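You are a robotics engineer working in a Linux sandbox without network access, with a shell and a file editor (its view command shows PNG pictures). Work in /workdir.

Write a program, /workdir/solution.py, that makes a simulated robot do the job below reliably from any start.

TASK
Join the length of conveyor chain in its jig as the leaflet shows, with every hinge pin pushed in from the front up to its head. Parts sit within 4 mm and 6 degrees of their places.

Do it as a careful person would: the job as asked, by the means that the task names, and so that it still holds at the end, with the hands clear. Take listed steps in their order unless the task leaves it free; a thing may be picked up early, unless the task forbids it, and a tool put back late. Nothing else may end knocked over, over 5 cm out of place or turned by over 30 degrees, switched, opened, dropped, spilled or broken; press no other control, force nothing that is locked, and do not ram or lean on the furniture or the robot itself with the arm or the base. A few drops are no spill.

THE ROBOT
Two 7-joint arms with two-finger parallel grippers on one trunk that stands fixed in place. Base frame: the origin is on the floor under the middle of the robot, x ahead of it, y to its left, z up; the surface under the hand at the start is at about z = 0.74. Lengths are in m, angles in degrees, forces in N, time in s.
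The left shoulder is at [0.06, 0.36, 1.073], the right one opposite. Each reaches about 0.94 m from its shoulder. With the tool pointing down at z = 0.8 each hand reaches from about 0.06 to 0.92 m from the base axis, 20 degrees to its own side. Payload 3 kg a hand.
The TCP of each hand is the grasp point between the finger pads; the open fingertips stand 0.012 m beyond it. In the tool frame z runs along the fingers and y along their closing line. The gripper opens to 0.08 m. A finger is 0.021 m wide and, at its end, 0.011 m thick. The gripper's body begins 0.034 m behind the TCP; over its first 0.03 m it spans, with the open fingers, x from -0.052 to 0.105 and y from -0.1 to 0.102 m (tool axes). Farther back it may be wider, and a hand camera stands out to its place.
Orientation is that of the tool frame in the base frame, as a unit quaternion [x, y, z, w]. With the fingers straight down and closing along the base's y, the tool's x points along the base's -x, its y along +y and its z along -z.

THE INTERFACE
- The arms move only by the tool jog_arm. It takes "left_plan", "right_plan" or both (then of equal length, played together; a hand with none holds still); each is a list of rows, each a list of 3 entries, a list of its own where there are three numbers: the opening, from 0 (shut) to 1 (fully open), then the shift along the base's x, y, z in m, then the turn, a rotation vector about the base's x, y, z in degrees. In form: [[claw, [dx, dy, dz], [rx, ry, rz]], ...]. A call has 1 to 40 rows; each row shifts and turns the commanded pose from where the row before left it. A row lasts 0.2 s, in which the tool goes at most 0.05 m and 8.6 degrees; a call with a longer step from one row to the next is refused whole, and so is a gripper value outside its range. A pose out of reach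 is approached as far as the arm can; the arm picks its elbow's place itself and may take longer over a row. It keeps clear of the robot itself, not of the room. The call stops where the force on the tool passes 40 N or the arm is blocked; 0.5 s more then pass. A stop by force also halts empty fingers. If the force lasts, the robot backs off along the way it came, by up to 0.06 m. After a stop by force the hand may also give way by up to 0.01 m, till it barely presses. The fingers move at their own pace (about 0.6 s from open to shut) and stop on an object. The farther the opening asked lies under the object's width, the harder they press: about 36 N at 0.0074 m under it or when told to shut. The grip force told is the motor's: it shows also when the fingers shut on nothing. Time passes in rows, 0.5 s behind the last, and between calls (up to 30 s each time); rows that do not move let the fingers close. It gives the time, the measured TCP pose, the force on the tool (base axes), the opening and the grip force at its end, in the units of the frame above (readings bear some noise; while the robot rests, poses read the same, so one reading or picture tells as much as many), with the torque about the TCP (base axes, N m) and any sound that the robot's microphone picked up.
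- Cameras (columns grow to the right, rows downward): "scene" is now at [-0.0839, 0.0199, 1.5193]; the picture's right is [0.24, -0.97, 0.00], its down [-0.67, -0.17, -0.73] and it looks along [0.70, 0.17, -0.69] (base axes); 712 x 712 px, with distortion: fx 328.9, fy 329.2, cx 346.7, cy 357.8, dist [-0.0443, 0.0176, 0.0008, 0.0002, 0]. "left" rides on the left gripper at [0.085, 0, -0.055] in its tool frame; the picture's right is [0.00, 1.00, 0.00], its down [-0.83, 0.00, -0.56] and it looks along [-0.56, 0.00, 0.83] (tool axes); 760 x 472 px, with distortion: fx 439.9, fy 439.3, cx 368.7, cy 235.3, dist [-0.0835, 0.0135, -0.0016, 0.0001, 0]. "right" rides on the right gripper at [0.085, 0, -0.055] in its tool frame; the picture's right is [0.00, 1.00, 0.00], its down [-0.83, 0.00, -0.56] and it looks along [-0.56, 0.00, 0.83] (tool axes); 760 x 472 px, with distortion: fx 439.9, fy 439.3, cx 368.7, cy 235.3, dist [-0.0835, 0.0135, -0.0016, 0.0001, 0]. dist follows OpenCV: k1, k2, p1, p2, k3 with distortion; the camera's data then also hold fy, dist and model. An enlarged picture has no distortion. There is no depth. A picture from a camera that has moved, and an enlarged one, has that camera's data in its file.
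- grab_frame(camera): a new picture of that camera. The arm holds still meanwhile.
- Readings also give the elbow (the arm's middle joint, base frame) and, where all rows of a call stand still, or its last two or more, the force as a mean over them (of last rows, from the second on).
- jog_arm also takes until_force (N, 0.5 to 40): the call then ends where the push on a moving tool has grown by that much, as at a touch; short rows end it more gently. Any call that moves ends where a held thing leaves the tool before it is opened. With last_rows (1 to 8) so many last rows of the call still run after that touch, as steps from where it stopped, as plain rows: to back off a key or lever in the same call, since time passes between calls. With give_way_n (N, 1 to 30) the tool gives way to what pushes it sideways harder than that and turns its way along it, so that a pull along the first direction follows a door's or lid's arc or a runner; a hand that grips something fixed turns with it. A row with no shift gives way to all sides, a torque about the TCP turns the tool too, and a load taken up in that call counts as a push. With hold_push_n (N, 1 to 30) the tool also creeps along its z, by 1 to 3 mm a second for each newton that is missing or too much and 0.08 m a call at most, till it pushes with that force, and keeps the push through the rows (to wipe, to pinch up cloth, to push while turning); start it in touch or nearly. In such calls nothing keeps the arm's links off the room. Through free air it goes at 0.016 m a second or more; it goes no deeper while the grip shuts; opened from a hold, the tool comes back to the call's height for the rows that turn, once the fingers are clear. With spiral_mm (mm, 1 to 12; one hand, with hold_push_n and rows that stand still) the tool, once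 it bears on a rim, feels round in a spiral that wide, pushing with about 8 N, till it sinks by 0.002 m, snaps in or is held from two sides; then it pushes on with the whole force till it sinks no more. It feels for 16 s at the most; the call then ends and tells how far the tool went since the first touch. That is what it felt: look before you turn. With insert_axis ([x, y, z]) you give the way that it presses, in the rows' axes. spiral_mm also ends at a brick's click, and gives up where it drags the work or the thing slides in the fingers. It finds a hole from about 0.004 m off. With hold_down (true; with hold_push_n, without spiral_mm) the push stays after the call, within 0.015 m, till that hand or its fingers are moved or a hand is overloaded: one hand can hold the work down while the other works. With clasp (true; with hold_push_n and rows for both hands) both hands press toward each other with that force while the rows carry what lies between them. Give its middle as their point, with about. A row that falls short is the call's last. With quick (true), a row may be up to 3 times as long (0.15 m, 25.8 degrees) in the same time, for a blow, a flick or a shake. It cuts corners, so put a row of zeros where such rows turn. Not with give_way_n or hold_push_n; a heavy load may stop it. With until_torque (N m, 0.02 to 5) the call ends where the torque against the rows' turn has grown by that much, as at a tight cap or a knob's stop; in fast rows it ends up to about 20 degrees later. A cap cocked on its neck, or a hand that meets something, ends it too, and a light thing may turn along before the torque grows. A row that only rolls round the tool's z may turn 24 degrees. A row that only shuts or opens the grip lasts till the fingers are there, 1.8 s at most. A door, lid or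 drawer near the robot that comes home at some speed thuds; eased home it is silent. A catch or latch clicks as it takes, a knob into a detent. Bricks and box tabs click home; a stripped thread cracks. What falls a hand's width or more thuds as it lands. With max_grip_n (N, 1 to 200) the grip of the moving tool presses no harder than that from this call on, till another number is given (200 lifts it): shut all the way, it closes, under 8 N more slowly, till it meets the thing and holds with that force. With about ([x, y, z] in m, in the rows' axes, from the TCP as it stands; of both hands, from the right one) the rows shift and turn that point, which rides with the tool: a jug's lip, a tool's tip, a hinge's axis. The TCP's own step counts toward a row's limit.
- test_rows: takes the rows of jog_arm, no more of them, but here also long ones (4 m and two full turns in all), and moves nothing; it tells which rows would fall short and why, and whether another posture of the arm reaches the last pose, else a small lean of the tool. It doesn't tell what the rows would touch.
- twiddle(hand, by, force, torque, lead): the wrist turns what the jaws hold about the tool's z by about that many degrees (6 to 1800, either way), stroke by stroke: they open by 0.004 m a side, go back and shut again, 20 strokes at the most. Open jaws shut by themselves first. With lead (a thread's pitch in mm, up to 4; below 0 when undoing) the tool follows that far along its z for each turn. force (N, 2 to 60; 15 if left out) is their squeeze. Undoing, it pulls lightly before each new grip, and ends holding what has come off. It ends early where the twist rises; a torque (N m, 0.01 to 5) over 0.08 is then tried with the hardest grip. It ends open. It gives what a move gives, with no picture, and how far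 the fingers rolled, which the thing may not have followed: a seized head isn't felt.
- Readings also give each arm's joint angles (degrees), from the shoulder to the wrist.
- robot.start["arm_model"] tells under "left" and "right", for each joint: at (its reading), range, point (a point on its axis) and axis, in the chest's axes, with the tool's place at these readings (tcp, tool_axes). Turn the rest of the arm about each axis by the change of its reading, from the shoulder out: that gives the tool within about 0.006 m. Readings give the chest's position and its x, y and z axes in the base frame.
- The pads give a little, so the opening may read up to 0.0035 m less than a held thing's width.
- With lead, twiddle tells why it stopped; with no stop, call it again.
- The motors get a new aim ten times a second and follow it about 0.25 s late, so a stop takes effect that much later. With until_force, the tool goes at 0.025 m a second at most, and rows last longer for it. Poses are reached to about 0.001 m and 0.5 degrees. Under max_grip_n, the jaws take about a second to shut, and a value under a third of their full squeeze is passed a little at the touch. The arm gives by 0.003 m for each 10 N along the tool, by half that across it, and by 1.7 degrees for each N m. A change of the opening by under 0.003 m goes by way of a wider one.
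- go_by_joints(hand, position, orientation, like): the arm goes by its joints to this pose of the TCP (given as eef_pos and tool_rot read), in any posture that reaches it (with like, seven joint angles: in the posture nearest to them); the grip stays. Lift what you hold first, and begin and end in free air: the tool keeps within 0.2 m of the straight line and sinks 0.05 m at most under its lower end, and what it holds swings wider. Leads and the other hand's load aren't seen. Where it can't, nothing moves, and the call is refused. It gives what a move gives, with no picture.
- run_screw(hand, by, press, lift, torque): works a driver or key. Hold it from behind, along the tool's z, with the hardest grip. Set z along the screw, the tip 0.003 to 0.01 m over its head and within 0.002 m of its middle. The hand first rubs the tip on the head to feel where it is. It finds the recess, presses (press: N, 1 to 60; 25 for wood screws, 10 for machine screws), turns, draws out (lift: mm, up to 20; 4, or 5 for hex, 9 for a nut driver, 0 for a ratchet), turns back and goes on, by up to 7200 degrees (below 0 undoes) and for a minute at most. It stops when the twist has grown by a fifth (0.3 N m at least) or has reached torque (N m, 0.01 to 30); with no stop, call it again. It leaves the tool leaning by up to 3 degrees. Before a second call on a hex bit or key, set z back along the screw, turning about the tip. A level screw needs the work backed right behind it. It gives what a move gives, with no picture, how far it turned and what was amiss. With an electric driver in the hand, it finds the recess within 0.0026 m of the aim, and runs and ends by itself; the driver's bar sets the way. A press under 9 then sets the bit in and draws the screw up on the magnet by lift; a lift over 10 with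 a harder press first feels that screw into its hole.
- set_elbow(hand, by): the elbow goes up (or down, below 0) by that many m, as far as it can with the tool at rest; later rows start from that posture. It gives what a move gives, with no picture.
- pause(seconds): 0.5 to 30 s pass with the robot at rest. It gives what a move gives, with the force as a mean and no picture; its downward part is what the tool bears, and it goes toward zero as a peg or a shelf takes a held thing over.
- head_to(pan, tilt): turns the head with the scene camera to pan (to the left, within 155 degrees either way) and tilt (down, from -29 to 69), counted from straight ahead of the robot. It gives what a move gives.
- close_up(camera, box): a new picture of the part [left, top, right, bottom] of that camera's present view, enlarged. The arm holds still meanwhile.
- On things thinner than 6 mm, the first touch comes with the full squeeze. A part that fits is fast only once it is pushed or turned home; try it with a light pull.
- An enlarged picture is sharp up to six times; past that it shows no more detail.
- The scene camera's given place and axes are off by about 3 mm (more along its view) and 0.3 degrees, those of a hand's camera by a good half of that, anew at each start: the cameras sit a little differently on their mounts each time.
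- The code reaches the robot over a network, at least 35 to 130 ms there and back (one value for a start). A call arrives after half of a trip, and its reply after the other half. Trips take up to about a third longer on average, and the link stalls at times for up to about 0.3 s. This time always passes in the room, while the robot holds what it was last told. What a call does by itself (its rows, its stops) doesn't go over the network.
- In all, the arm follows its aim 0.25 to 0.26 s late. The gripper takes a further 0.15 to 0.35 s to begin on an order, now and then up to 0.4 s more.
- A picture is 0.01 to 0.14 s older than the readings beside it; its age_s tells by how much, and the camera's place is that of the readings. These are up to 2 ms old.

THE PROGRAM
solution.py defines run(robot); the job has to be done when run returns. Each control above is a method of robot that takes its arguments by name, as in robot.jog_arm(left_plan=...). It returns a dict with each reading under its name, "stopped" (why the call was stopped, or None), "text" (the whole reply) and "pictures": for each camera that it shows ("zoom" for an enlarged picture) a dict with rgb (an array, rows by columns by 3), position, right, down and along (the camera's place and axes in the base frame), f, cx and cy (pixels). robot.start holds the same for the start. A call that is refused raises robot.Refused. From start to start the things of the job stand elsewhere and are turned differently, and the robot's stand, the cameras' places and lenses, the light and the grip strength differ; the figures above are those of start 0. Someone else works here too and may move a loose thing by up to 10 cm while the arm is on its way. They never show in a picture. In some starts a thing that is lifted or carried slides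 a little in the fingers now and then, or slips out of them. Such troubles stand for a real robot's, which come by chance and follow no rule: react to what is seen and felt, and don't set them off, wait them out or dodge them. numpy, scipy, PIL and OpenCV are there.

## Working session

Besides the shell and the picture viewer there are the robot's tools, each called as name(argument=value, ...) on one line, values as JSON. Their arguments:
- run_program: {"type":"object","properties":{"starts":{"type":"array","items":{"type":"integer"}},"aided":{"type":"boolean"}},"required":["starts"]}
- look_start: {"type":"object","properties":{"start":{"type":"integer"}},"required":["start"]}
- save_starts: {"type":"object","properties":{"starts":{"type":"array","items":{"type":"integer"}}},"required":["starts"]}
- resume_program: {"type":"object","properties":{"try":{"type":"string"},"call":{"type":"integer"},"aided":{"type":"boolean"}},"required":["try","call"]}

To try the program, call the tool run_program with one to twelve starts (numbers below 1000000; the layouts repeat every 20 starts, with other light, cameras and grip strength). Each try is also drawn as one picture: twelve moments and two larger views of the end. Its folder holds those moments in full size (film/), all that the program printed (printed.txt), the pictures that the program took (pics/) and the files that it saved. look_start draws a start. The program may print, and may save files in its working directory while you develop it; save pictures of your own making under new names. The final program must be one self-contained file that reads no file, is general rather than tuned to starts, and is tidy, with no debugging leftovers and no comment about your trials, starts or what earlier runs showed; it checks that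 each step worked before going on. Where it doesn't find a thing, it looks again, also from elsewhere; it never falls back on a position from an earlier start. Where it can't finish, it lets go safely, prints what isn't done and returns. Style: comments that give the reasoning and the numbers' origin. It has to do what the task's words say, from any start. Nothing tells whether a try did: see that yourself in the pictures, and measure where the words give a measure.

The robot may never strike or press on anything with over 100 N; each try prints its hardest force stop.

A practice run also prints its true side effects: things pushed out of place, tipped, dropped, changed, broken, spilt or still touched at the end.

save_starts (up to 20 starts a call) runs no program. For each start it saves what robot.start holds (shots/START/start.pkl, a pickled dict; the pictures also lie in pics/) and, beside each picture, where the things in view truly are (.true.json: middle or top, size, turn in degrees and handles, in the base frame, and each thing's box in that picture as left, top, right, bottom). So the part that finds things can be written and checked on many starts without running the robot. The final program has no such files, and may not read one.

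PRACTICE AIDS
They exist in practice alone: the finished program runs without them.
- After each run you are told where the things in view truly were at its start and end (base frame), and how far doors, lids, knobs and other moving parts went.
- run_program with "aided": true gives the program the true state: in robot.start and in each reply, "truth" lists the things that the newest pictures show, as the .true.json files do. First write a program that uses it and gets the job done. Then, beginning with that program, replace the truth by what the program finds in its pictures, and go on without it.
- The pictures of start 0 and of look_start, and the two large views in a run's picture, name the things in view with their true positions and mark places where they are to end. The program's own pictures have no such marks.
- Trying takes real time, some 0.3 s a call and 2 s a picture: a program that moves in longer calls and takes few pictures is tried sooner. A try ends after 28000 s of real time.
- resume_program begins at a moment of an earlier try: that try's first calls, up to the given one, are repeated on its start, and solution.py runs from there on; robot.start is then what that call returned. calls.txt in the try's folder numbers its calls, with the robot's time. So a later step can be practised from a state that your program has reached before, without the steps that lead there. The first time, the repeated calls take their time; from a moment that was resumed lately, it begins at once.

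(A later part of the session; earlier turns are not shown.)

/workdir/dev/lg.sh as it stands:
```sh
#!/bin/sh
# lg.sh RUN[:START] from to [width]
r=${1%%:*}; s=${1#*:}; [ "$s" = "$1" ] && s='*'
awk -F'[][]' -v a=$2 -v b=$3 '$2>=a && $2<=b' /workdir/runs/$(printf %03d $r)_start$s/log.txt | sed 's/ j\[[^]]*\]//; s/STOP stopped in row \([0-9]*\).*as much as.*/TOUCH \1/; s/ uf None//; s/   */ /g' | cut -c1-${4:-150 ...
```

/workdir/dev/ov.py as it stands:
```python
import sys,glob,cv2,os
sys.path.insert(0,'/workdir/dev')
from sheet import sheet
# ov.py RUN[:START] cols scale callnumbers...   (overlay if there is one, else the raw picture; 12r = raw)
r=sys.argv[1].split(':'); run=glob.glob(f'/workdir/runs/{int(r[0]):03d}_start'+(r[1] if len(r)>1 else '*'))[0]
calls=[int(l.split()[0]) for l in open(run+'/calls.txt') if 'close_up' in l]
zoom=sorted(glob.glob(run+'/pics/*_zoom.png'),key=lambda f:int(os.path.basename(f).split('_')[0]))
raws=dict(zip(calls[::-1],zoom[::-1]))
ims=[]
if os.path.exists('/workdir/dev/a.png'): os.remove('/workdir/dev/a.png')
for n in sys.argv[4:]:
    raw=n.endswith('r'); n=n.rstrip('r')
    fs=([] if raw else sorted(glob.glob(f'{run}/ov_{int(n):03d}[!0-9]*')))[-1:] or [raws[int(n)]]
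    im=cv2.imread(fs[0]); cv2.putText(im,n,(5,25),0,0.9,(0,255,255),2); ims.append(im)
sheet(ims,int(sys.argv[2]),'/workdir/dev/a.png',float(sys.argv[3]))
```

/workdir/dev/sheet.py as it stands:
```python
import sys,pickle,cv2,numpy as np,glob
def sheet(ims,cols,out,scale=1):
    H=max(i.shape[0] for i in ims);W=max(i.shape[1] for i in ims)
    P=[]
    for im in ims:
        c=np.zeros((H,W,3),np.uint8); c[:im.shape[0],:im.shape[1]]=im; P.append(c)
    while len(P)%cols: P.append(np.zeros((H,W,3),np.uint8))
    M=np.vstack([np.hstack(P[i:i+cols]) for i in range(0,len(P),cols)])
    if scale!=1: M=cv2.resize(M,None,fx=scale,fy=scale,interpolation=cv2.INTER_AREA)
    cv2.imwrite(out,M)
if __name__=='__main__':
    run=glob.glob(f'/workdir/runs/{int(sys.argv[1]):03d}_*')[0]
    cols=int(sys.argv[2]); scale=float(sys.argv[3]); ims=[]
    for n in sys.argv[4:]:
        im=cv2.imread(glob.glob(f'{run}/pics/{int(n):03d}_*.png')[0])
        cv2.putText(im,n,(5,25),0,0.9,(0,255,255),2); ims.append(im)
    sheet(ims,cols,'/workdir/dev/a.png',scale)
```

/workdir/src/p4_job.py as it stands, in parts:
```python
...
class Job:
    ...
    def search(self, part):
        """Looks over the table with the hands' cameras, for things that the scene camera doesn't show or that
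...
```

```bash
cd /workdir && dev/lg.sh 25:97 255 365 175 | grep -v "see_jig\|SWING\|see_link fit\|see_link best"
```

```text
[255] link 4 at [ 1.01 -0.53 0.97 0.71] 
[255] link 5 at [ 1.03 -0.25 0.77 0.19] 
[255] gaps {0: 0.0, 1: -0.2, 2: 0.1, 3: -0.1, 4: -0.0, 5: 0.0}
[255] see_head fit red match 0.86 off [-0.12 0.3 -0. 0. -0. 0. ]
[255] head -0.1
[255] ADD_LINK 6
[255] plan [628. 198. 748.] left cost 0 open 68 risk 0.0 reach 204 None
[256] t487 r rows 7 d[ 0. -0. 220.8] -> [ 468.7 -39.2 1073.3] F[-0.4 -0.4 -0.3] w0.0 
[259] t496 l rows 9 d[ 49.1 -13.2 -235.3] -> [628.6 199.2 837.3] F[0.1 0. 0.6] w68.5 
[260] noted [('w', 628, 198, 749, -98, 0.68)]
[260] plan [628. 198. 749.] left cost 0 open 68 risk 0.0 reach 205 None
[261] t497 l rows 3 d[-0.1 0.2 -0. ] -> [628.5 199.2 837.4] F[ 1.2 -0.5 0.1] w68.5 
[262] t500 l rows 14 d[ -0. 0. -66.] uf 4 -> [628.6 198.8 771.8] F[ 0. -0.6 0.7] w68.5 
[263] t502 l rows 4 d[ -0. 0. -12.] uf 6 -> [628. 198.4 759.4] F[ 0.4 0.4 -0.4] w68.5 
[264] t503 l rows 1 d[0. 0. 0.] -> [628.7 199.1 759.3] F[-0.2 0.5 -0.2] w0.1 
[265] t505 l rows 1 d[0. 0. 0.] -> [628.7 199.1 759.3] F[ 0.8 -0.6 0.2] w67.5 
[265] TROUBLE in add_link the fingers did not close on the part as they should
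[265] RECOVER
[265] SURVEY
[266] t507 l rows 11 d[-48.4 13.8 313.6] -> [ 579.4 212.5 1073.8] F[0.5 0.1 0.3] w67.5 
[268] noted [('w', 647, 120, 747, -91, 0.64), ('w', 616, -30, 746, -87, 0.55)]
[269] noted [('w', 616, -29, 746, -88, 0.55), ('r', 654, -310, 763, -90, 0.9), ('r', 653, -338, 763, -90, 0.88)]
[269] ADD_LINK 6
[269] plan [647. 120. 747.] left cost 12.0 open 50 risk 1.1 reach 158 [639. 170.]
[271] t521 l rows 12 d[ 89.2 -37.6 -235.7] -> [645.9 113.3 836.1] F[-0.5 -0.2 0.2] w49.4 
[272] noted [('w', 647, 119, 749, -92, 0.77)]
[272] plan [647. 119. 749.] left cost 12.0 open 50 risk 0.0 reach 157 [639. 170.]
[273] t523 l rows 3 d[ 0.1 -1. -0. ] -> [647.2 112.1 836.3] F[0.1 0.3 0.2] w49.4 
[274] t527 l rows 14 d[ 0. 0.2 -69.6] uf 4 -> [648. 111.7 766.6] F[-0.9 -1. 0.5] w49.4 
[275] t528 l rows 5 d[ 0. 0. -12.] uf 6 -> [647.1 111.5 754.9] F[ 0.4 0.1 -0.4] w49.4 
[276] t530 l rows 1 d[0. 0. 0.] -> [647. 111.4 755. ] F[ 0. -0.8 -0.2] w38.4 
[276] PUT_DOWN
[277] t534 l rows 15 d[-8.3 50.4 24.5] -> [639.1 161.6 779.5] F[ 0.2 -0.6 0.2] w38.4 
[278] t535 l rows 6 d[ 0. 0. -17.] uf 2 -> [639.1 162. 762.6] F[ 0.3 0.6 -0.2] w38.4 
[279] t538 l rows 21 d[ 0. 0. -14.] uf 2 -> [638.6 161.5 755. ] F[ 0.5 -0.9 0.2] w38.4 TOUCH 12
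[280] t540 l rows 1 d[0. 0. 0.] -> [638.6 161.5 755. ] F[ 0.1 -0.6 -0.4] w50.1 
[280] plan [639. 170. 749.] left cost 0 open 68 risk 0.0 reach 186 None
[281] t545 l rows 22 d[ 0.3 7.7 82.2] -> [639.3 169. 837.5] F[ 0.1 0. -0.1] w68.3 
[282] noted [('w', 638, 175, 749, -90, 0.71)]
[282] plan [638. 175. 749.] left cost 0 open 68 risk 0.0 reach 189 None
[283] t547 l rows 5 d[-1.5 5.7 -0. ] -> [637.6 174.3 837.2] F[-0.6 -0.5 0.6] w68.3 
[284] t550 l rows 14 d[ -0. 0. -65.8] uf 4 -> [637.3 174.1 771.3] F[0.3 0. 0.9] w68.3 
[285] t552 l rows 5 d[ -0. 0. -12.] uf 6 -> [637.6 174.6 759.3] F[ 0.7 -0.3 0.2] w68.3 
[286] t554 l rows 1 d[0. 0. 0.] -> [637.6 174.6 759.4] F[ 0. 0.7 -0.8] w54.7 
[287] t557 l rows 15 d[ -17.6 -293.6 84.8] -> [622.5 -57.4 844.7] F[-1. -0.9 0.2] w0.0 STOP stopped in row 13 (left hand): the held thing left the tool; the commanded pose is 
[287] TROUBLE in add_link the left arm stopped: stopped in row 13 (left hand): the held thing left the tool; the commanded pose is now the measured one
[287] RECOVER
[287] SURVEY
[288] t559 l rows 9 d[-128.6 95.4 228.2] -> [ 495.5 42.9 1073. ] F[ 0.1 0. -0.9] w0.0 
[290] noted [('w', 633, 82, 748, -90, 0.66), ('w', 615, -30, 746, -87, 0.54)]
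[291] noted [('w', 633, 82, 748, -90, 0.68), ('w', 616, -30, 746, -88, 0.55), ('r', 654, -338, 763, -90, 0.89), ('r', 653, -310, 763, -90, 0.86)]
[291] ADD_LINK 6
[291] plan [633. 82. 748.] left cost 12.0 open 50 risk 0.2 reach 155 [639. 120.]
[293] t572 l rows 10 d[ 89.7 -44.3 -235.4] -> [632.9 75.5 837.4] F[ 0.5 -0.8 0.8] w49.8 
[294] noted [('w', 631, 81, 749, -90, 0.81)]
[294] plan [631. 81. 749.] left cost 12.0 open 50 risk 0.0 reach 156 [639. 120.]
[295] t574 l rows 3 d[-1.5 -1.2 -0. ] -> [632. 74.4 837.4] F[-0.3 0.2 0.1] w49.8 
[296] t577 l rows 14 d[ 0. -0. -69.4] uf 4 -> [632.5 73.4 767.5] F[0.1 0.8 0.3] w49.8 
[297] t579 l rows 4 d[ 0. -0. -12.] uf 6 -> [632.1 73.3 755.9] F[-0.7 -0.9 0. ] w49.8 
[298] t580 l rows 1 d[0. 0. 0.] -> [632. 73.3 755.8] F[-0.4 -0.3 0.3] w38.2 
[298] PUT_DOWN
[299] t584 l rows 13 d[ 4.8 39.7 24.8] -> [637. 113.7 780.2] F[ 0.3 0.6 -0.1] w38.2 
[300] t586 l rows 6 d[ 0. 0. -17.] uf 2 -> [636.9 113.4 764.3] F[1.2 0.1 0.1] w38.2 
[301] t589 l rows 21 d[ 0. 0. -14.] uf 2 -> [637. 113.5 755.9] F[-0.1 -0.4 1. ] w38.2 TOUCH 14
[302] t590 l rows 1 d[0. 0. 0.] -> [636.3 113.6 756. ] F[0.2 0.4 0.5] w50.4 
[302] plan [639. 120. 749.] right cost 0 open 68 risk 0.0 reach 45 None
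[303] t593 l rows 13 d[-79.6 34.1 317. ] -> [ 556.4 146.3 1073.3] F[ 0.8 0.2 -0.3] w50.4 
[306] t603 r rows 13 d[ 163.3 134.7 -235.7] -> [639.2 119.5 837.7] F[0.2 0.1 0.4] w68.2 
[307] noted [('w', 640, 119, 748, -120, 0.65)]
[307] plan [640. 119. 748.] right cost 0 open 68 risk 0.0 reach 46 None
[308] t605 r rows 3 d[ 0.7 -0.8 -0. ] -> [639.4 118.4 837.7] F[-0.1 0. -0.3] w68.2 
[309] t608 r rows 14 d[ 0. -0. -66.3] uf 4 -> [640.3 118.5 771.2] F[-0.1 0.6 0.2] w68.2 
[310] t610 r rows 5 d[ 0. -0. -12.] uf 6 -> [639.6 118.6 759.5] F[0.3 1.4 0.3] w68.2 
[311] t612 r rows 1 d[0. 0. 0.] -> [639.6 118.3 759.7] F[-0.1 -0.2 0.3] w55.0 
[312] t615 r rows 15 d[ -19.9 -237.1 86.1] -> [ 618.6 -118.7 845.2] F[ 0.2 -0.5 -1. ] w55.0 
[312] LAY_LINK 6 0
[313] t617 r rows 7 d[-86.6 -0.8 -33.2] -> [ 532.7 -119.4 811.2] F[ 0.7 0.1 -0.3] w55.0 
[314] see_held fit white match 0.74 off [ 0.81 -0.02 0.06 -0.06 -0.29 -0.1 ]
[314] see_held best_fit white match 0.72 off [ 0.15 0.01 0.08 -0.01 -0.03 -0.01]
[314] see_held fit white match 0.74 off [-0.11 -0.01 -0.06 -0. 0.01 -0.01]
[314] held [ 0.02 -0.01 -0.71 -0.03 -0.38 0.06]
[314] link 5 at [ 1.03 -0.25 0.77 0.19] NOT SEEN
[315] t622 r rows 7 d[ -0.5 0.3 -20.3] uf 6 -> [ 531.7 -119.9 791.9] F[ 0.6 -0.7 -1. ] w55.0 
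[316] t623 r rows 1 d[ 0.9 0.8 -0.2] uf 6 -> [ 532.8 -118.8 791.7] F[-0.8 -0.8 -0.4] w55.0 
[317] t626 r rows 11 d[5. 0. 0.] uf 2 -> [ 535.4 -119.1 791.3] F[-0.1 -0.2 0.5] w55.0 TOUCH 9
[318] t626 r rows 1 d[0.4 0. 0. ] uf 7 -> [ 535.4 -119.1 791.2] F[-0.4 -0.7 0. ] w55.0 
[319] t629 r rows 12 d[ 0.3 17.4 -0. ] uf 7 -> [ 535.6 -100.1 791.5] F[-3.5 0.2 -1.2] w55.0 
[320] t631 r rows 10 d[ 0. 0. -4.5] uf 2 -> [535.4 -99.8 790.5] F[-1.3 0.1 0. ] w55.0 TOUCH 4
[321] t632 r rows 1 d[0. 0. 0.] -> [ 536.8 -100.7 790.6] F[ 0. 0.9 -0.3] w67.8 
[322] t633 r rows 4 d[ 0. 0. 60.] -> [ 535.6 -100.5 850. ] F[ 0.3 -0.5 0.4] w67.8 
[323] link 5 at [ 1.13 0.02 0.12 -0.22] 
[323] link 6 at [ 0.75 -0.1 -0.03 0.01] 
[323] gaps {0: 0.0, 1: -0.2, 2: 0.1, 3: -0.1, 4: -0.0, 5: 0.0, 6: -0.4}
[323] ADD_LINK 7
[323] plan [616. -30. 746.] right cost 12.0 open 50 risk 9.7 reach 150 [640. -80.]
[324] t640 r rows 14 d[ 80. 64. -13.2] -> [616.4 -37. 837.2] F[ 0.1 0.4 -0.7] w50.0 
[325] noted [('w', 612, -30, 749, -87, 0.69)]
[325] plan [612. -30. 749.] right cost 15.0 open 50 risk 0.0 reach 124 [640. -80.]
[326] t647 r rows 26 d[-2.5 -0.8 1.4] -> [613.9 -37.5 839.7] F[0.6 0.1 0.1] w50.0 
[327] noted [('w', 613, -30, 748, -87, 0.74)]
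[327] plan [613. -30. 748.] right cost 15.0 open 50 risk 0.0 reach 122 [640. -80.]
[328] t650 r rows 3 d[ 1.5 0.1 -0. ] -> [615.5 -37.7 839.8] F[ 0. -0.8 0.1] w50.0 
[329] t654 r rows 15 d[ -0. 0.2 -70.1] uf 4 -> [615.8 -36.9 768.6] F[-0.8 -1.1 0.3] w50.0 
[330] t655 r rows 5 d[ -0. 0. -12.] uf 6 -> [616.5 -37.3 757.6] F[ 0.4 0.3 -0.2] w50.0 
[331] t656 r rows 1 d[-0.9 -0.2 -0.6] uf 6 -> [615.6 -37.6 756.3] F[-0.1 0.5 -0.3] w50.0 
[332] t658 r rows 1 d[0. 0. 0.] -> [615.7 -37.7 756.3] F[-1.2 1.1 -0.4] w38.4 
[332] PUT_DOWN
[333] t662 r rows 15 d[ 30.6 -48.2 24.9] -> [644.8 -85.4 780.7] F[ 0.4 -0.2 -0.4] w38.4 
[334] t663 r rows 6 d[ 0. 0. -17.] uf 2 -> [644.8 -85.3 764.4] F[-1.1 0. -0.1] w38.4 
[335] t667 r rows 21 d[ 0. 0. -14.] uf 2 -> [645.6 -85.3 756.3] F[-0.7 0.6 0. ] w38.4 TOUCH 14
[336] t668 r rows 1 d[0. 0. 0.] -> [645.6 -85.3 756.4] F[-0.2 0. -0.3] w50.5 
[336] plan [640. -80. 749.] left cost 0 open 68 risk 0.0 reach 69 None
[337] t671 r rows 13 d[-96.4 -45.2 316.6] -> [ 548.6 -130.4 1072.8] F[-0.4 -0.6 0.6] w50.5 
[340] t684 l rows 13 d[ 148.9 -113.9 -236. ] -> [639.4 -80.4 837.2] F[0.2 0.1 0.6] w68.1 
[341] noted [('w', 639, -79, 749, -60, 0.64)]
[341] plan [639. -79. 749.] left cost 0 open 68 risk 0.0 reach 72 None
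[342] t685 l rows 3 d[-0.8 1.2 -0. ] -> [638.2 -79.6 837.2] F[-1.2 0. 0.7] w68.1 
[343] t688 l rows 14 d[ -0. -0. -65.8] uf 4 -> [638.2 -79.4 771.2] F[-0.7 0.4 -0.2] w68.1 
[344] t690 l rows 5 d[ -0. -0. -12.] uf 6 -> [638.7 -79.1 759.3] F[ 0.2 -0.4 0.5] w68.1 
[345] t692 l rows 1 d[0. 0. 0.] -> [638.6 -78.9 759.3] F[ 0.3 0.5 -0.1] w54.9 
[346] t695 l rows 12 d[-18.8 -77.9 84.6] -> [ 619.8 -157.1 843.4] F[-0.2 0.5 0.5] w54.9 
[346] LAY_LINK 7 0
[347] t697 l rows 7 d[-87.4 1.4 -30.4] -> [ 532.7 -155.5 813. ] F[-0.1 0.1 -1.3] w54.9 
[348] see_held fit white match 0.85 off [-0.01 0.08 -0.24 0.01 0.01 -0.25]
[348] held [ 0.25 0.09 -0.11 0.43 0.35 -0.11]
[348] link 6 at [-4.27 -0.04 0.04 0.09] 
[349] t700 l rows 7 d[ -0.3 -0.4 -20. ] uf 6 -> [ 532.2 -156.7 793.6] F[-0.8 -0.2 1.8] w54.9 
[350] t701 l rows 11 d[ 5. -0. -0.] uf 2 -> [ 532.4 -156.5 793.7] F[ 0.4 -1. 0.7] w54.9 TOUCH 3
[351] t702 l rows 1 d[ 0.4 -0. -0. ] uf 7 -> [ 532.4 -156.7 793.7] F[0.5 0.2 0.3] w54.9 
[352] t705 l rows 12 d[ 0.3 17.7 -0. ] uf 7 -> [ 532.3 -145.7 793.8] F[ 0.2 -1.2 -0.3] w54.9 TOUCH 11
[353] t707 l rows 7 d[ -2.2 -10.3 0. ] -> [ 531.6 -154.6 793.1] F[1.1 2.9 0.6] w54.9 
[354] t711 l rows 21 d[ 0. 12. -0.] uf 3 -> [ 530.4 -146.3 793. ] F[-0.1 -0.2 -0.7] w54.9 TOUCH 19
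[355] t714 l rows 11 d[ 2.3 1.2 -0. ] uf 15 -> [ 532.3 -146.3 792.9] F[-0.2 -3.2 -0.4] w54.9 
[356] t715 l rows 5 d[ 0.3 7.4 -0. ] uf 7 -> [ 532.1 -146.1 793.4] F[-0.5 -1.7 -0.4] w54.9 TOUCH 5
[357] t717 l rows 7 d[ -2.3 -10.8 0. ] -> [ 530.4 -156.5 793.5] F[0.1 0.2 3.4] w54.9 
[357] LAY_LINK 7 1
[358] t720 l rows 8 d[ 1.6 -3.8 20.2] -> [ 532.3 -160.4 813.2] F[-0.1 0.2 -0.4] w54.9 
[359] see_held fit white match 0.84 off [ 0.07 -0.02 -0.01 -0.07 0.09 -0.02]
[359] held [ 0.32 0.06 -0.12 0.36 0.43 -0.13]
[359] TROUBLE in see_link link 7 is not in its place
[359] RECOVER
[359] PUT_DOWN
[360] t726 l rows 22 d[106.7 129.6 -29.6] -> [638.1 -29.8 784.1] F[-0.2 0.7 -0.8] w54.9 
[361] t728 l rows 6 d[ 0. 0. -17.] uf 2 -> [638.3 -29.9 766.3] F[0.2 0.7 0.2] w54.9 
[362] t731 l rows 21 d[ 0. 0. -14.] uf 2 -> [638.3 -30.4 759.4] F[0.5 0. 1. ] w54.9 TOUCH 14
[363] t732 l rows 1 d[0. 0. 0.] -> [638.3 -30.4 759.3] F[0.6 0.2 0. ] w68.0 
[363] SURVEY
[364] t736 l rows 14 d[-131.2 88.3 313.5] -> [ 507.3 58. 1072. ] F[-0.5 0.1 0.4] w68.0 
```

```bash
cd /workdir && dev/lg.sh 25:97 347 359 175 | grep "see_"; dev/lg.sh 25:97 365 470 150 | grep -v "see_jig\|SWING\|see_link fit\|see_link best\| rows \|gaps"; python3 dev/ov.py 25:97 2 0.8 348 359
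```

```text
[348] see_held fit white match 0.85 off [-0.01 0.08 -0.24 0.01 0.01 -0.25]
[348] see_jig fit yellow match 0.99 off [ 4.26 0.13 0. -0. -0. -0.06]
[348] see_link fit white match 0.50 off [-1.97 0.07 0.12 -0.02 -0.1 0. ]
[348] see_link best_fit white match 0.86 off [-3.05 -0. -0.05 -0.05 0.21 0.07]
[359] see_held fit white match 0.84 off [ 0.07 -0.02 -0.01 -0.07 0.09 -0.02]
[359] see_jig fit yellow match 0.84 off [ 2.48 0.11 0. -0. -0. -0. ]
[359] see_link fit white match 0.45 off [-2.84 -0.06 -0.26 0.04 0.05 0.67]
[359] see_link best_fit white match 0.85 off [-2.29 -0.02 0.01 -0.03 0.01 0.5 ]
[359] TROUBLE in see_link link 7 is not in its place
[366] noted [('w', 639, -30, 749, 0, 0.83)]
[367] noted [('w', 639, -30, 749, 0, 0.82), ('w', 535, -96, 779, -89, 0.73), ('r', 653, -338, 763, -90, 0.88), ('r', 653, -310, 763, -90, 0.88)]
[367] ADD_LINK 6
[367] plan [535. -96. 779.] right cost 0 open 68 risk 0.5 reach 257 [440. -81.]
[370] noted [('w', 535, -97, 779, -89, 0.74)]
[370] plan [535. -97. 779.] right cost 0 open 68 risk 2.7 reach 258 [440. -81.]
[374] PUT_DOWN
[378] plan [440. -81. 749.] right cost 0 open 68 risk 0.0 reach 320 None
[380] noted [('w', 440, -81, 749, -150, 0.6)]
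[380] inspect fit white match 0.65 off [-0.29 0.44 0.08 0.18 0.98 0.15]
[380] plan [440. -81. 749.] right cost 0 open 68 risk 0.0 reach 323 None
[385] LAY_LINK 6 0
[387] see_held fit white match 0.79 off [-0.08 -0.01 -0.31 -0.13 -0.7 -0.06]
[387] held [ 0.49 -0.01 0.08 -0.03 -0.88 0.01]
[387] link 5 at [ 1.13 0.02 0.12 -0.22] NOT SEEN
[397] link 5 at [-2.16 -0.71 0.1 0.57] 
[397] link 6 at [ 0.31 -0.05 0.07 0.05] 
[397] SET_RIGHT
[406] link 5 at [-3.33 -1.05 1.16 0.4 ] 
[406] link 6 at [-2.6 -0.37 0.7 -0.01] 
[408] link 3 at [-2.44 -0.8 0.69 0.44] 
[408] link 4 at [-3.12 -0.96 0.55 0.52] 
[408] link 5 at [-3.78 -1.16 0.88 0.34] 
[410] link 1 at [-0.39 -0.57 1.57 0.37] 
[410] link 2 at [-0.96 -0.6 0.95 0.43] 
[410] link 3 at [-1.49 -0.73 0.46 0.4 ] 
[412] link 0 at [-0.33 -0.43 0.78 0.45] 
[412] link 1 at [-1.28 -0.67 1.21 0.11] 
[412] SET_RIGHT
[422] link 5 at [ 0.41 -0.37 0.79 -0.18] 
[422] link 6 at [ 0.04 -0.38 0.68 0.09] 
[424] link 3 at [-1.55 -0.71 0.69 0.35] 
[424] link 4 at [-0.63 -0.89 0.55 0.32] 
[424] link 5 at [-0.17 -0.45 0.87 -0.28] 
[426] link 1 at [-0.44 -0.53 1.35 0.26] 
[426] link 2 at [-1.05 -0.57 0.92 0.45] 
[426] link 3 at [-0.84 -0.78 0.99 0.17] 
[428] link 0 at [-0.36 -0.4 0.74 0.43] 
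[428] link 1 at [-1.21 -0.61 0.96 0.22] 
[428] ADD_LINK 7
[428] plan [639. -30. 749.] right cost 0 open 68 risk 0.0 reach 130 None
[430] noted [('w', 640, -31, 748, 0, 0.74)]
[430] plan [640. -31. 748.] right cost 0 open 68 risk 0.0 reach 128 None
[437] TROUBLE in add_link the right arm stopped: stopped in row 7 (right hand): the held thing left the tool; the commanded pose is now the measured o
[437] RECOVER
[437] SURVEY
[440] noted [('w', 633, -28, 749, -19, 0.67)]
[441] noted [('w', 633, -28, 749, -19, 0.65), ('r', 654, -339, 763, -90, 0.89), ('r', 653, -310, 763, -90, 0.88)]
[444] link 5 at [-2.13 -0.45 1.12 0.12] 
[444] link 6 at [-4.06 -0.3 0.51 0.24] 
[444] SET_RIGHT
[456] link 5 at [-1.07 -0.43 1.3 0.16] 
[456] link 6 at [-4.42 -0.33 0.53 0.41] 
[458] link 3 at [-4.84 -0.66 0.5 0.34] 
[458] link 4 at [-4.13 -0.81 0.41 0.27] 
[458] link 5 at [-6.2 -0.3 0.15 0.05] 
[460] link 1 at [-4.13 -0.45 0.11 0.52] 
[460] link 2 at [-5.54 -0.4 0.32 0.45] 
[460] link 3 at [-8.13 -0.64 0.49 0.26] 
[462] link 0 at [-5.33 -0.26 0.28 0.5 ] 
[462] link 1 at [-5.87 -0.37 0.12 0.48] 
[462] SET_RIGHT
```

View /workdir/dev/a.png

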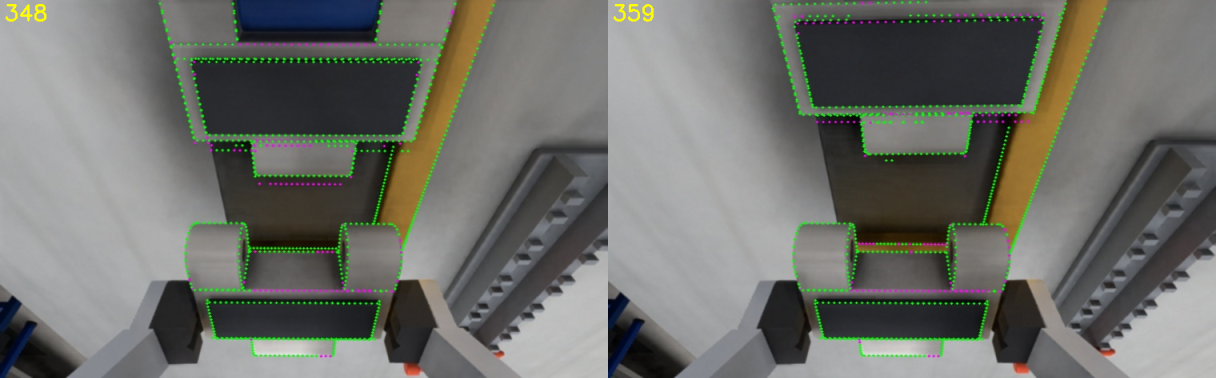

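```bash
cd /workdir && for d in runs/024_* runs/025_*; do echo -n "$d: "; grep "see_jig" $d/log.txt | awk '{gsub(/[][]/," "); if ($6>0.4 && ($8>1.6||$8<-1.6)) printf "%s:%s(m%s) ", $1,$8,$6} END {print ""}'; done; grep "see_jig" runs/025_start97/log.txt | tail -32 | cut -c1-70
```

```text
runs/024_start81: 
runs/024_start89: 
runs/024_start90: 
runs/024_start91: 
runs/024_start93: 
runs/024_start94: 
runs/025_start85: 
runs/025_start92: 
runs/025_start95: 326:2.39(m0.70) 361:-2.34(m0.79) 426:-1.63(m0.77) 
runs/025_start96: 
runs/025_start97: 348:4.26(m0.99) 359:2.48(m0.84) 462:-1.93(m0.52) 471:-2.6(m0.74) 475:-2.78(m0.82) 
runs/025_start98: 
runs/025_start99: 
[444]  see_jig fit yellow match 0.61 off [-0.    0.08 -0.    0.   -0. 
[456]  see_jig fit yellow match 0.61 off [-0.01 -0.11  0.    0.   -0. 
[458]  see_jig fit yellow match 0.97 off [ 0.    0.45 -0.   -0.    0. 
[460]  see_jig fit yellow match 0.62 off [-0.01  0.02  0.    0.   -0. 
[462]  see_jig fit yellow match 0.52 off [-1.93  0.2   0.    0.   -0. 
[471]  see_jig fit yellow match 0.74 off [-2.6  -0.14 -0.    0.    0. 
[473]  see_jig fit yellow match 0.98 off [-0.   -0.46 -0.   -0.    0. 
[475]  see_jig fit yellow match 0.82 off [-2.78  0.45  0.   -0.    0. 
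[477]  see_jig fit yellow match 0.83 off [ 0.57  0.15  0.    0.    0. 
[488]  see_jig fit yellow match 0.91 off [ 0.1  -0.16  0.   -0.   -0. 
[490]  see_jig fit yellow match 0.99 off [-0.   -0.18 -0.   -0.    0. 
[492]  see_jig fit yellow match 0.80 off [-0.56  0.02  0.    0.   -0. 
[494]  see_jig fit yellow match 0.86 off [ 0.23 -0.04  0.    0.    0. 
[504]  see_jig fit yellow match 0.75 off [-0.61 -0.05 -0.    0.    0. 
[515]  see_jig fit yellow match 0.92 off [ 0.5   0.06  0.   -0.   -0. 
[525]  see_jig fit yellow match 0.79 off [ 0.29 -0.18  0.   -0.   -0. 
[527]  see_jig fit yellow match 0.94 off [ 0.07  0.24  0.   -0.   -0. 
[529]  see_jig fit yellow match 0.99 off [ 0.    0.34  0.   -0.    0. 
[531]  see_jig fit yellow match 0.74 off [-0.25 -0.11  0.    0.    0. 
[542]  see_jig fit yellow match 0.90 off [ 0.13  0.13  0.    0.   -0. 
[554]  see_jig fit yellow match 0.87 off [ 0.15  0.17  0.   -0.   -0. 
[563]  see_jig fit yellow match 0.92 off [-0.43 -0.36  0.   -0.   -0. 
[577]  see_jig fit yellow match 0.83 off [ 0.28  0.19  0.   -0.   -0. 
[578]  see_jig fit yellow match 0.82 off [ 0.01  0.13  0.   -0.   -0. 
[580]  see_jig fit yellow match 0.86 off [ 0.06 -0.17  0.   -0.   -0. 
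[582]  see_jig fit yellow match 0.94 off [-0.39  0.12 -0.    0.   -0. 
[589]  see_jig fit yellow match 0.95 off [-0.2   0.09  0.    0.   -0. 
[591]  see_jig fit yellow match 0.99 off [-0.   -0.14 -0.    0.    0. 
[598]  see_jig fit yellow match 1.00 off [ 0.   -0.19 -0.    0.   -0. 
[600]  see_jig fit yellow match 0.99 off [ 0.    0.08  0.   -0.    0. 
[602]  see_jig fit yellow match 0.83 off [-0.08 -0.17  0.   -0.   -0. 
[604]  see_jig fit yellow match 0.68 off [-0.22  0.12  0.    0.   -0. 
```

```bash
cd /workdir && grep "see_jig\|calibrated" runs/025_start97/log.txt | awk -F'[][]' '$2>=380 && $2<=446' | cut -c1-70; dev/lg.sh 25:97 385 412 130 | grep " rows \|SWING" | head -30; python3 dev/ov.py 25:97 3 0.55 397 406 444 456 462 475
```

```text
[387]  see_jig fit yellow match 0.92 off [-0.21  0.18  0.   -0.   -0. 
[397]  see_jig fit yellow match 0.90 off [ 0.42  0.25  0.    0.    0. 
[406]  see_jig fit yellow match 0.90 off [-0.14  1.1   0.   -0.   -0. 
[408]  see_jig fit yellow match 0.99 off [ 0.   -0.22 -0.   -0.    0. 
[410]  see_jig fit yellow match 0.81 off [-1.42 -0.35  0.    0.   -0. 
[412]  see_jig fit yellow match 0.68 off [0.71 0.12 0.   0.   0.   0. 
[422]  see_jig fit yellow match 0.89 off [ 0.62 -0.5   0.   -0.   -0. 
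[424]  see_jig fit yellow match 0.98 off [ 0.    0.6  -0.   -0.    0. 
[426]  see_jig fit yellow match 0.81 off [-0.89 -0.07  0.    0.    0. 
[428]  see_jig fit yellow match 0.81 off [ 0.76 -0.26  0.    0.    0. 
[444]  see_jig fit yellow match 0.61 off [-0.    0.08 -0.    0.   -0. 
[385] t778 r rows 14 d[ 25. -36.1 84.5] -> [ 465. -117. 844.6] F[ 0.2 0.4 -0.3] w54.7 
[386] t780 r rows 6 d[ 67.9 -0.4 -33.2] -> [ 532.1 -117.3 810.9] F[ 0.9 -0.3 -0.2] w54.7 
[388] t782 r rows 7 d[ 0. -0.7 -19.9] uf 6 -> [ 533.4 -118.4 791.4] F[ 0. -0.1 0. ] w54.7 
[389] t785 r rows 10 d[5. 0. 0.] uf 2 -> [ 535.5 -118.4 791. ] F[-1.3 -0.3 -0.4] w54.7 TOUCH 8
[390] t785 r rows 1 d[0.4 0. 0. ] uf 7 -> [ 535.5 -118.3 791. ] F[-0.1 -0.2 -0.5] w54.7 
[391] t788 r rows 12 d[ 0.3 16.9 -0. ] uf 7 -> [ 535.5 -101.8 791.2] F[-2.7 -1.2 -0.2] w54.7 
[392] t789 r rows 2 d[-0. 0.9 -0. ] uf 6 -> [ 535.5 -100.6 791. ] F[-3.6 -1.1 0.1] w54.7 
[393] t790 r rows 2 d[-0. 0.9 -0. ] uf 6 -> [535.5 -99.8 791.6] F[-2.5 -0.3 -0.5] w54.7 
[394] t792 r rows 10 d[ 0. 0. -4.5] uf 2 -> [535.2 -99.4 790.1] F[-0.5 -0.7 0.7] w54.7 TOUCH 4
[395] t793 r rows 1 d[0. 0. 0.] -> [536.5 -99.1 790. ] F[-0.7 -0.2 0. ] w67.7 
[396] t794 r rows 4 d[ 0. 0. 60.] -> [535.5 -99.9 850.4] F[ 0.8 1. -0.5] w67.7 
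[398] t797 r rows 4 d[ -0.7 0.1 -41. ] -> [535.5 -99.3 809.4] F[-0.6 0.6 0.1] w67.7 
[399] t799 r rows 7 d[ 0. 0. -20.] uf 6 -> [535.3 -99.3 788.5] F[-0.8 0.8 0. ] w67.7 
[400] t801 r rows 1 d[0. 0. 0.] -> [535.3 -99.4 788.5] F[ 0.9 -0.4 -0.4] w55.0 
[401] t802 r rows 2 d[ 0. 1. -0.] uf 8 -> [535.1 -98.4 788.6] F[0.7 0.5 0.5] w55.0 
[402] t803 r rows 3 d[ 0. 1.2 -0. ] uf 8 -> [535. -97.4 788.7] F[0.4 0.1 0.6] w55.0 
[403] t804 r rows 3 d[ 1. -0. 0.] uf 5 -> [535.5 -97.3 788.7] F[-2. -0.2 0.6] w55.0 
[404] t806 r rows 1 d[0. 0. 0.] -> [536.5 -97. 788.5] F[ 0. -0.5 -0.5] w67.7 
[405] t810 r rows 21 d[-67.2 18.8 63. ] -> [469.1 -78.5 851.7] F[ 0.3 0.4 -0.1] w67.7 
[407] t814 r rows 5 d[-0.3 80. -0. ] -> [469.5 1.6 851. ] F[ 0.2 -0.3 0.1] w67.7 
[409] t818 r rows 5 d[-0.3 80. -0. ] -> [469.3 82.6 851.3] F[ 0.2 -0.2 1. ] w67.7 
[411] t822 r rows 5 d[-0.3 80. -0. ] -> [468.3 161.3 851.6] F[-0.2 -0.6 -0.8] w67.7 
```

View /workdir/dev/a.png

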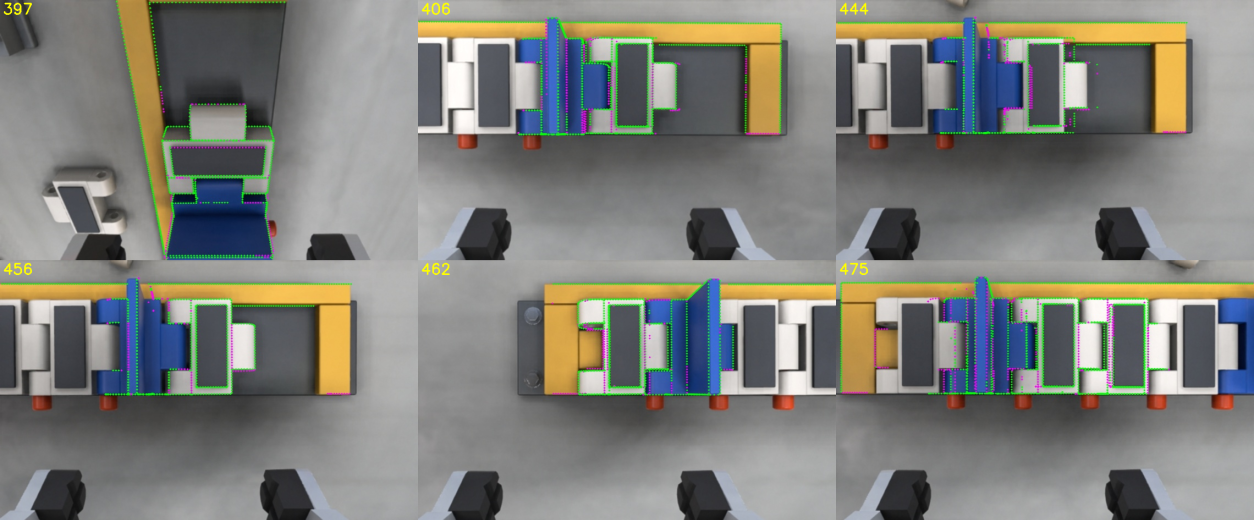

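```bash
cd /workdir && cat > dev/t_drift.py <<'E'
import glob,re,numpy as np,sys
for d in sorted(sum([glob.glob(f'/workdir/runs/{r}_*') for r in sys.argv[1:]],[])):
    cum={'l':np.zeros(2),'r':np.zeros(2)}; hist={'l':[],'r':[]}; arm=None
    for line in open(d+'/log.txt'):
        m=re.search(r't\d+ ([lr]) (rows|SWING)',line)
        if m: arm=m[1]
        m=re.search(r'see_jig fit yellow match (\S+) off \[(.*)\]',line)
        if m and float(m[1])>0.4:
            cum[arm]=cum[arm]+np.array(m[2].split()[:2],float); hist[arm].append(cum[arm])
    print(d[-11:],*[f'{a}: x {np.min(h,0)[0]:.1f}..{np.max(h,0)[0]:.1f} y {np.min(h,0)[1]:.1f}..{np.max(h,0)[1]:.1f} |' for a,h in hist.items() if h])
E
python3 dev/t_drift.py 020 024 025; dev/lg.sh 25:95 320 430 120 | grep "see_jig\|LAY\|SET_R\|link [0-9] at\|ADD_"
```

```text
020_start60 l: x -0.9..0.3 y -1.1..0.4 | r: x -0.4..0.4 y -0.6..0.2 |
020_start63 l: x -0.6..0.2 y -0.7..0.3 | r: x -0.7..0.6 y -1.3..0.5 |
020_start64 l: x -0.4..0.5 y -1.1..0.3 | r: x -0.9..0.5 y -1.1..0.7 |
020_start66 l: x -0.9..0.6 y -0.3..1.2 | r: x -0.5..0.2 y -0.2..0.6 |
020_start68 l: x -0.6..0.3 y -1.2..0.5 | r: x -0.4..0.7 y 0.1..0.6 |
020_start72 r: x -0.7..0.8 y -0.9..0.4 |
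024_start81 l: x -0.6..-0.2 y -0.8..0.3 | r: x -0.5..0.5 y -1.0..1.0 |
024_start89 l: x -0.3..0.3 y -1.0..0.4 | r: x -0.9..0.2 y -1.1..0.0 |
024_start90 l: x -1.0..0.3 y -0.7..-0.1 | r: x -0.7..0.4 y -0.6..0.3 |
024_start91 l: x -0.7..0.5 y -0.8..0.8 | r: x -0.7..0.4 y -1.5..0.4 |
024_start93 l: x -1.2..-0.1 y -1.0..0.0 | r: x -0.4..0.5 y -0.0..1.0 |
024_start94 l: x -0.6..-0.0 y -0.9..0.2 | r: x -0.1..0.8 y -0.6..1.1 |
025_start85 l: x -1.0..0.3 y -1.1..-0.2 | r: x -0.4..0.3 y -0.8..0.4 |
025_start92 r: x -0.4..0.9 y -0.9..0.6 |
025_start95 l: x -0.8..3.6 y -1.1..0.3 | r: x -0.8..0.6 y -0.2..0.9 |
025_start96 l: x -0.6..0.3 y -0.8..0.5 | r: x -0.3..0.8 y -0.3..0.5 |
025_start97 l: x -0.7..6.9 y -1.1..0.2 | r: x -1.1..0.5 y -1.4..0.2 |
025_start98 l: x -0.6..0.2 y -0.7..0.1 | r: x -0.3..0.1 y -1.2..0.3 |
025_start99 l: x -0.4..0.2 y -1.2..-0.6 | r: x -0.2..0.7 y 0.3..1.1 |
[324] LAY_LINK 6 0
[326] see_jig fit yellow match 0.70 off [ 2.39 0.62 0. -0. -0. -0.04]
[326] link 5 at [-4.42 -0.8 1.37 -0.12] 
[335] LAY_LINK 6 1
[337] see_jig fit yellow match 0.85 off [ 0.47 0.13 0. -0. -0. 0.02]
[337] link 5 at [-6.15 -0.8 1.35 0.4 ] 
[348] see_jig fit yellow match 0.82 off [-0.97 -0.67 -0. 0. 0. -0. ]
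[348] link 5 at [-5.17 -0.43 1.2 0.62] 
[348] link 6 at [-3.7 -0.56 0.96 0.05] 
[348] SET_RIGHT
[357] see_jig fit yellow match 0.79 off [-1.03 0.26 0. -0. -0. 0.05]
[357] link 5 at [ 0.54 -0.76 0.74 0.13] 
[357] link 6 at [ 0.34 -1.42 1.28 0.11] 
[359] see_jig fit yellow match 0.99 off [ 0. 0.4 0. 0. -0. -0.05]
[359] link 3 at [-1.07 -1.09 1.58 0.19] 
[359] link 4 at [-0.15 -1.51 1.63 0.14] 
[359] link 5 at [ 0.89 -0.94 1.3 0. ] 
[361] see_jig fit yellow match 0.79 off [-2.34 0.42 0. -0. -0. 0.07]
[361] link 1 at [-0.49 -0.47 1.19 -0.51] NOT SEEN
[361] link 2 at [ 0.14 -0.97 1.74 0.13] 
[361] link 3 at [ 1.12 -1.13 1.37 0.04] 
[363] see_jig fit yellow match 0.75 off [ 0.91 -0.25 0. 0. -0. -0.02]
[363] link 0 at [-0.14 -0.95 1.57 0.11] 
[363] link 1 at [-0.67 -0.91 1.36 0.14] 
[363] ADD_LINK 7
[381] LAY_LINK 7 0
[383] see_jig fit yellow match 0.96 off [ 1.56 -0.42 0. -0. -0. -0.08]
[383] link 6 at [-0.36 -1.34 1.43 -0. ] 
[395] see_jig fit yellow match 0.77 off [ 0.27 0.07 0. -0. -0. -0.02]
[395] link 6 at [-5.32 -0.61 1.53 0.35] 
[395] link 7 at [-0.04 -0.36 1.54 0.27] 
[395] SET_RIGHT
[405] see_jig fit yellow match 0.82 off [-1.57 -0.77 -0. -0. 0. 0.1 ]
[405] link 6 at [-4.02 -0.91 1.58 0.35] 
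[405] link 7 at [-3.08 -0.53 1.1 0.08] 
[407] see_jig fit yellow match 0.92 off [ 0.62 0.47 0. -0. -0. -0. ]
[407] link 4 at [-3.23 -1.63 1.2 0.34] 
[407] link 5 at [-3.54 -1.57 0.64 0.53] 
[407] link 6 at [-4.53 -0.92 1.76 0.28] 
[409] see_jig fit yellow match 0.96 off [-0. 0.29 0. -0. -0. 0.01]
[409] link 2 at [-2.09 -0.87 1.26 0.23] 
[409] link 3 at [-2.56 -1.23 1.11 0.24] 
[409] link 4 at [-2.97 -1.62 1.1 0.23] 
[411] see_jig fit yellow match 0.78 off [-1.32 -0.03 0. -0. -0. 0.02]
[411] link 0 at [ 0.19 -0.9 1.71 0.23] 
[411] link 1 at [-0.67 -0.91 1.36 0.14] NOT SEEN
[411] link 2 at [-0.9 -0.72 0.97 0.14] 
[411] SET_RIGHT
[420] see_jig fit yellow match 0.78 off [ 1.22 0.06 0. -0. -0. -0.08]
[420] link 6 at [-0.25 -1.08 1.21 0.02] 
[420] link 7 at [-0.71 -0.97 1.24 0.12] 
[422] see_jig fit yellow match 0.93 off [ 0.1 -0.3 0. -0. -0. 0.1]
[422] link 4 at [-0.95 -1.34 1.33 0.49] 
[422] link 5 at [ 0.08 -0.68 0.55 0.39] 
[422] link 6 at [-0.69 -1.13 1.47 0.04] 
[424] see_jig fit yellow match 0.99 off [ 0. 0.39 0. -0. 0. -0.01]
[424] link 2 at [-2.11 -0.9 1.45 0.26] 
[424] link 3 at [-1.79 -1.29 1.44 0.27] 
[424] link 4 at [-1.12 -1.31 1.68 0.34] 
[426] see_jig fit yellow match 0.77 off [-1.63 0.01 0. -0. -0. 0.02]
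[426] link 0 at [ 0.28 -1.06 1.92 0.22] 
[426] link 1 at [-0.67 -0.91 1.36 0.14] NOT SEEN
[426] link 2 at [-0.75 -0.87 1.22 0.11] 
[426] ADD_PIN 6
```

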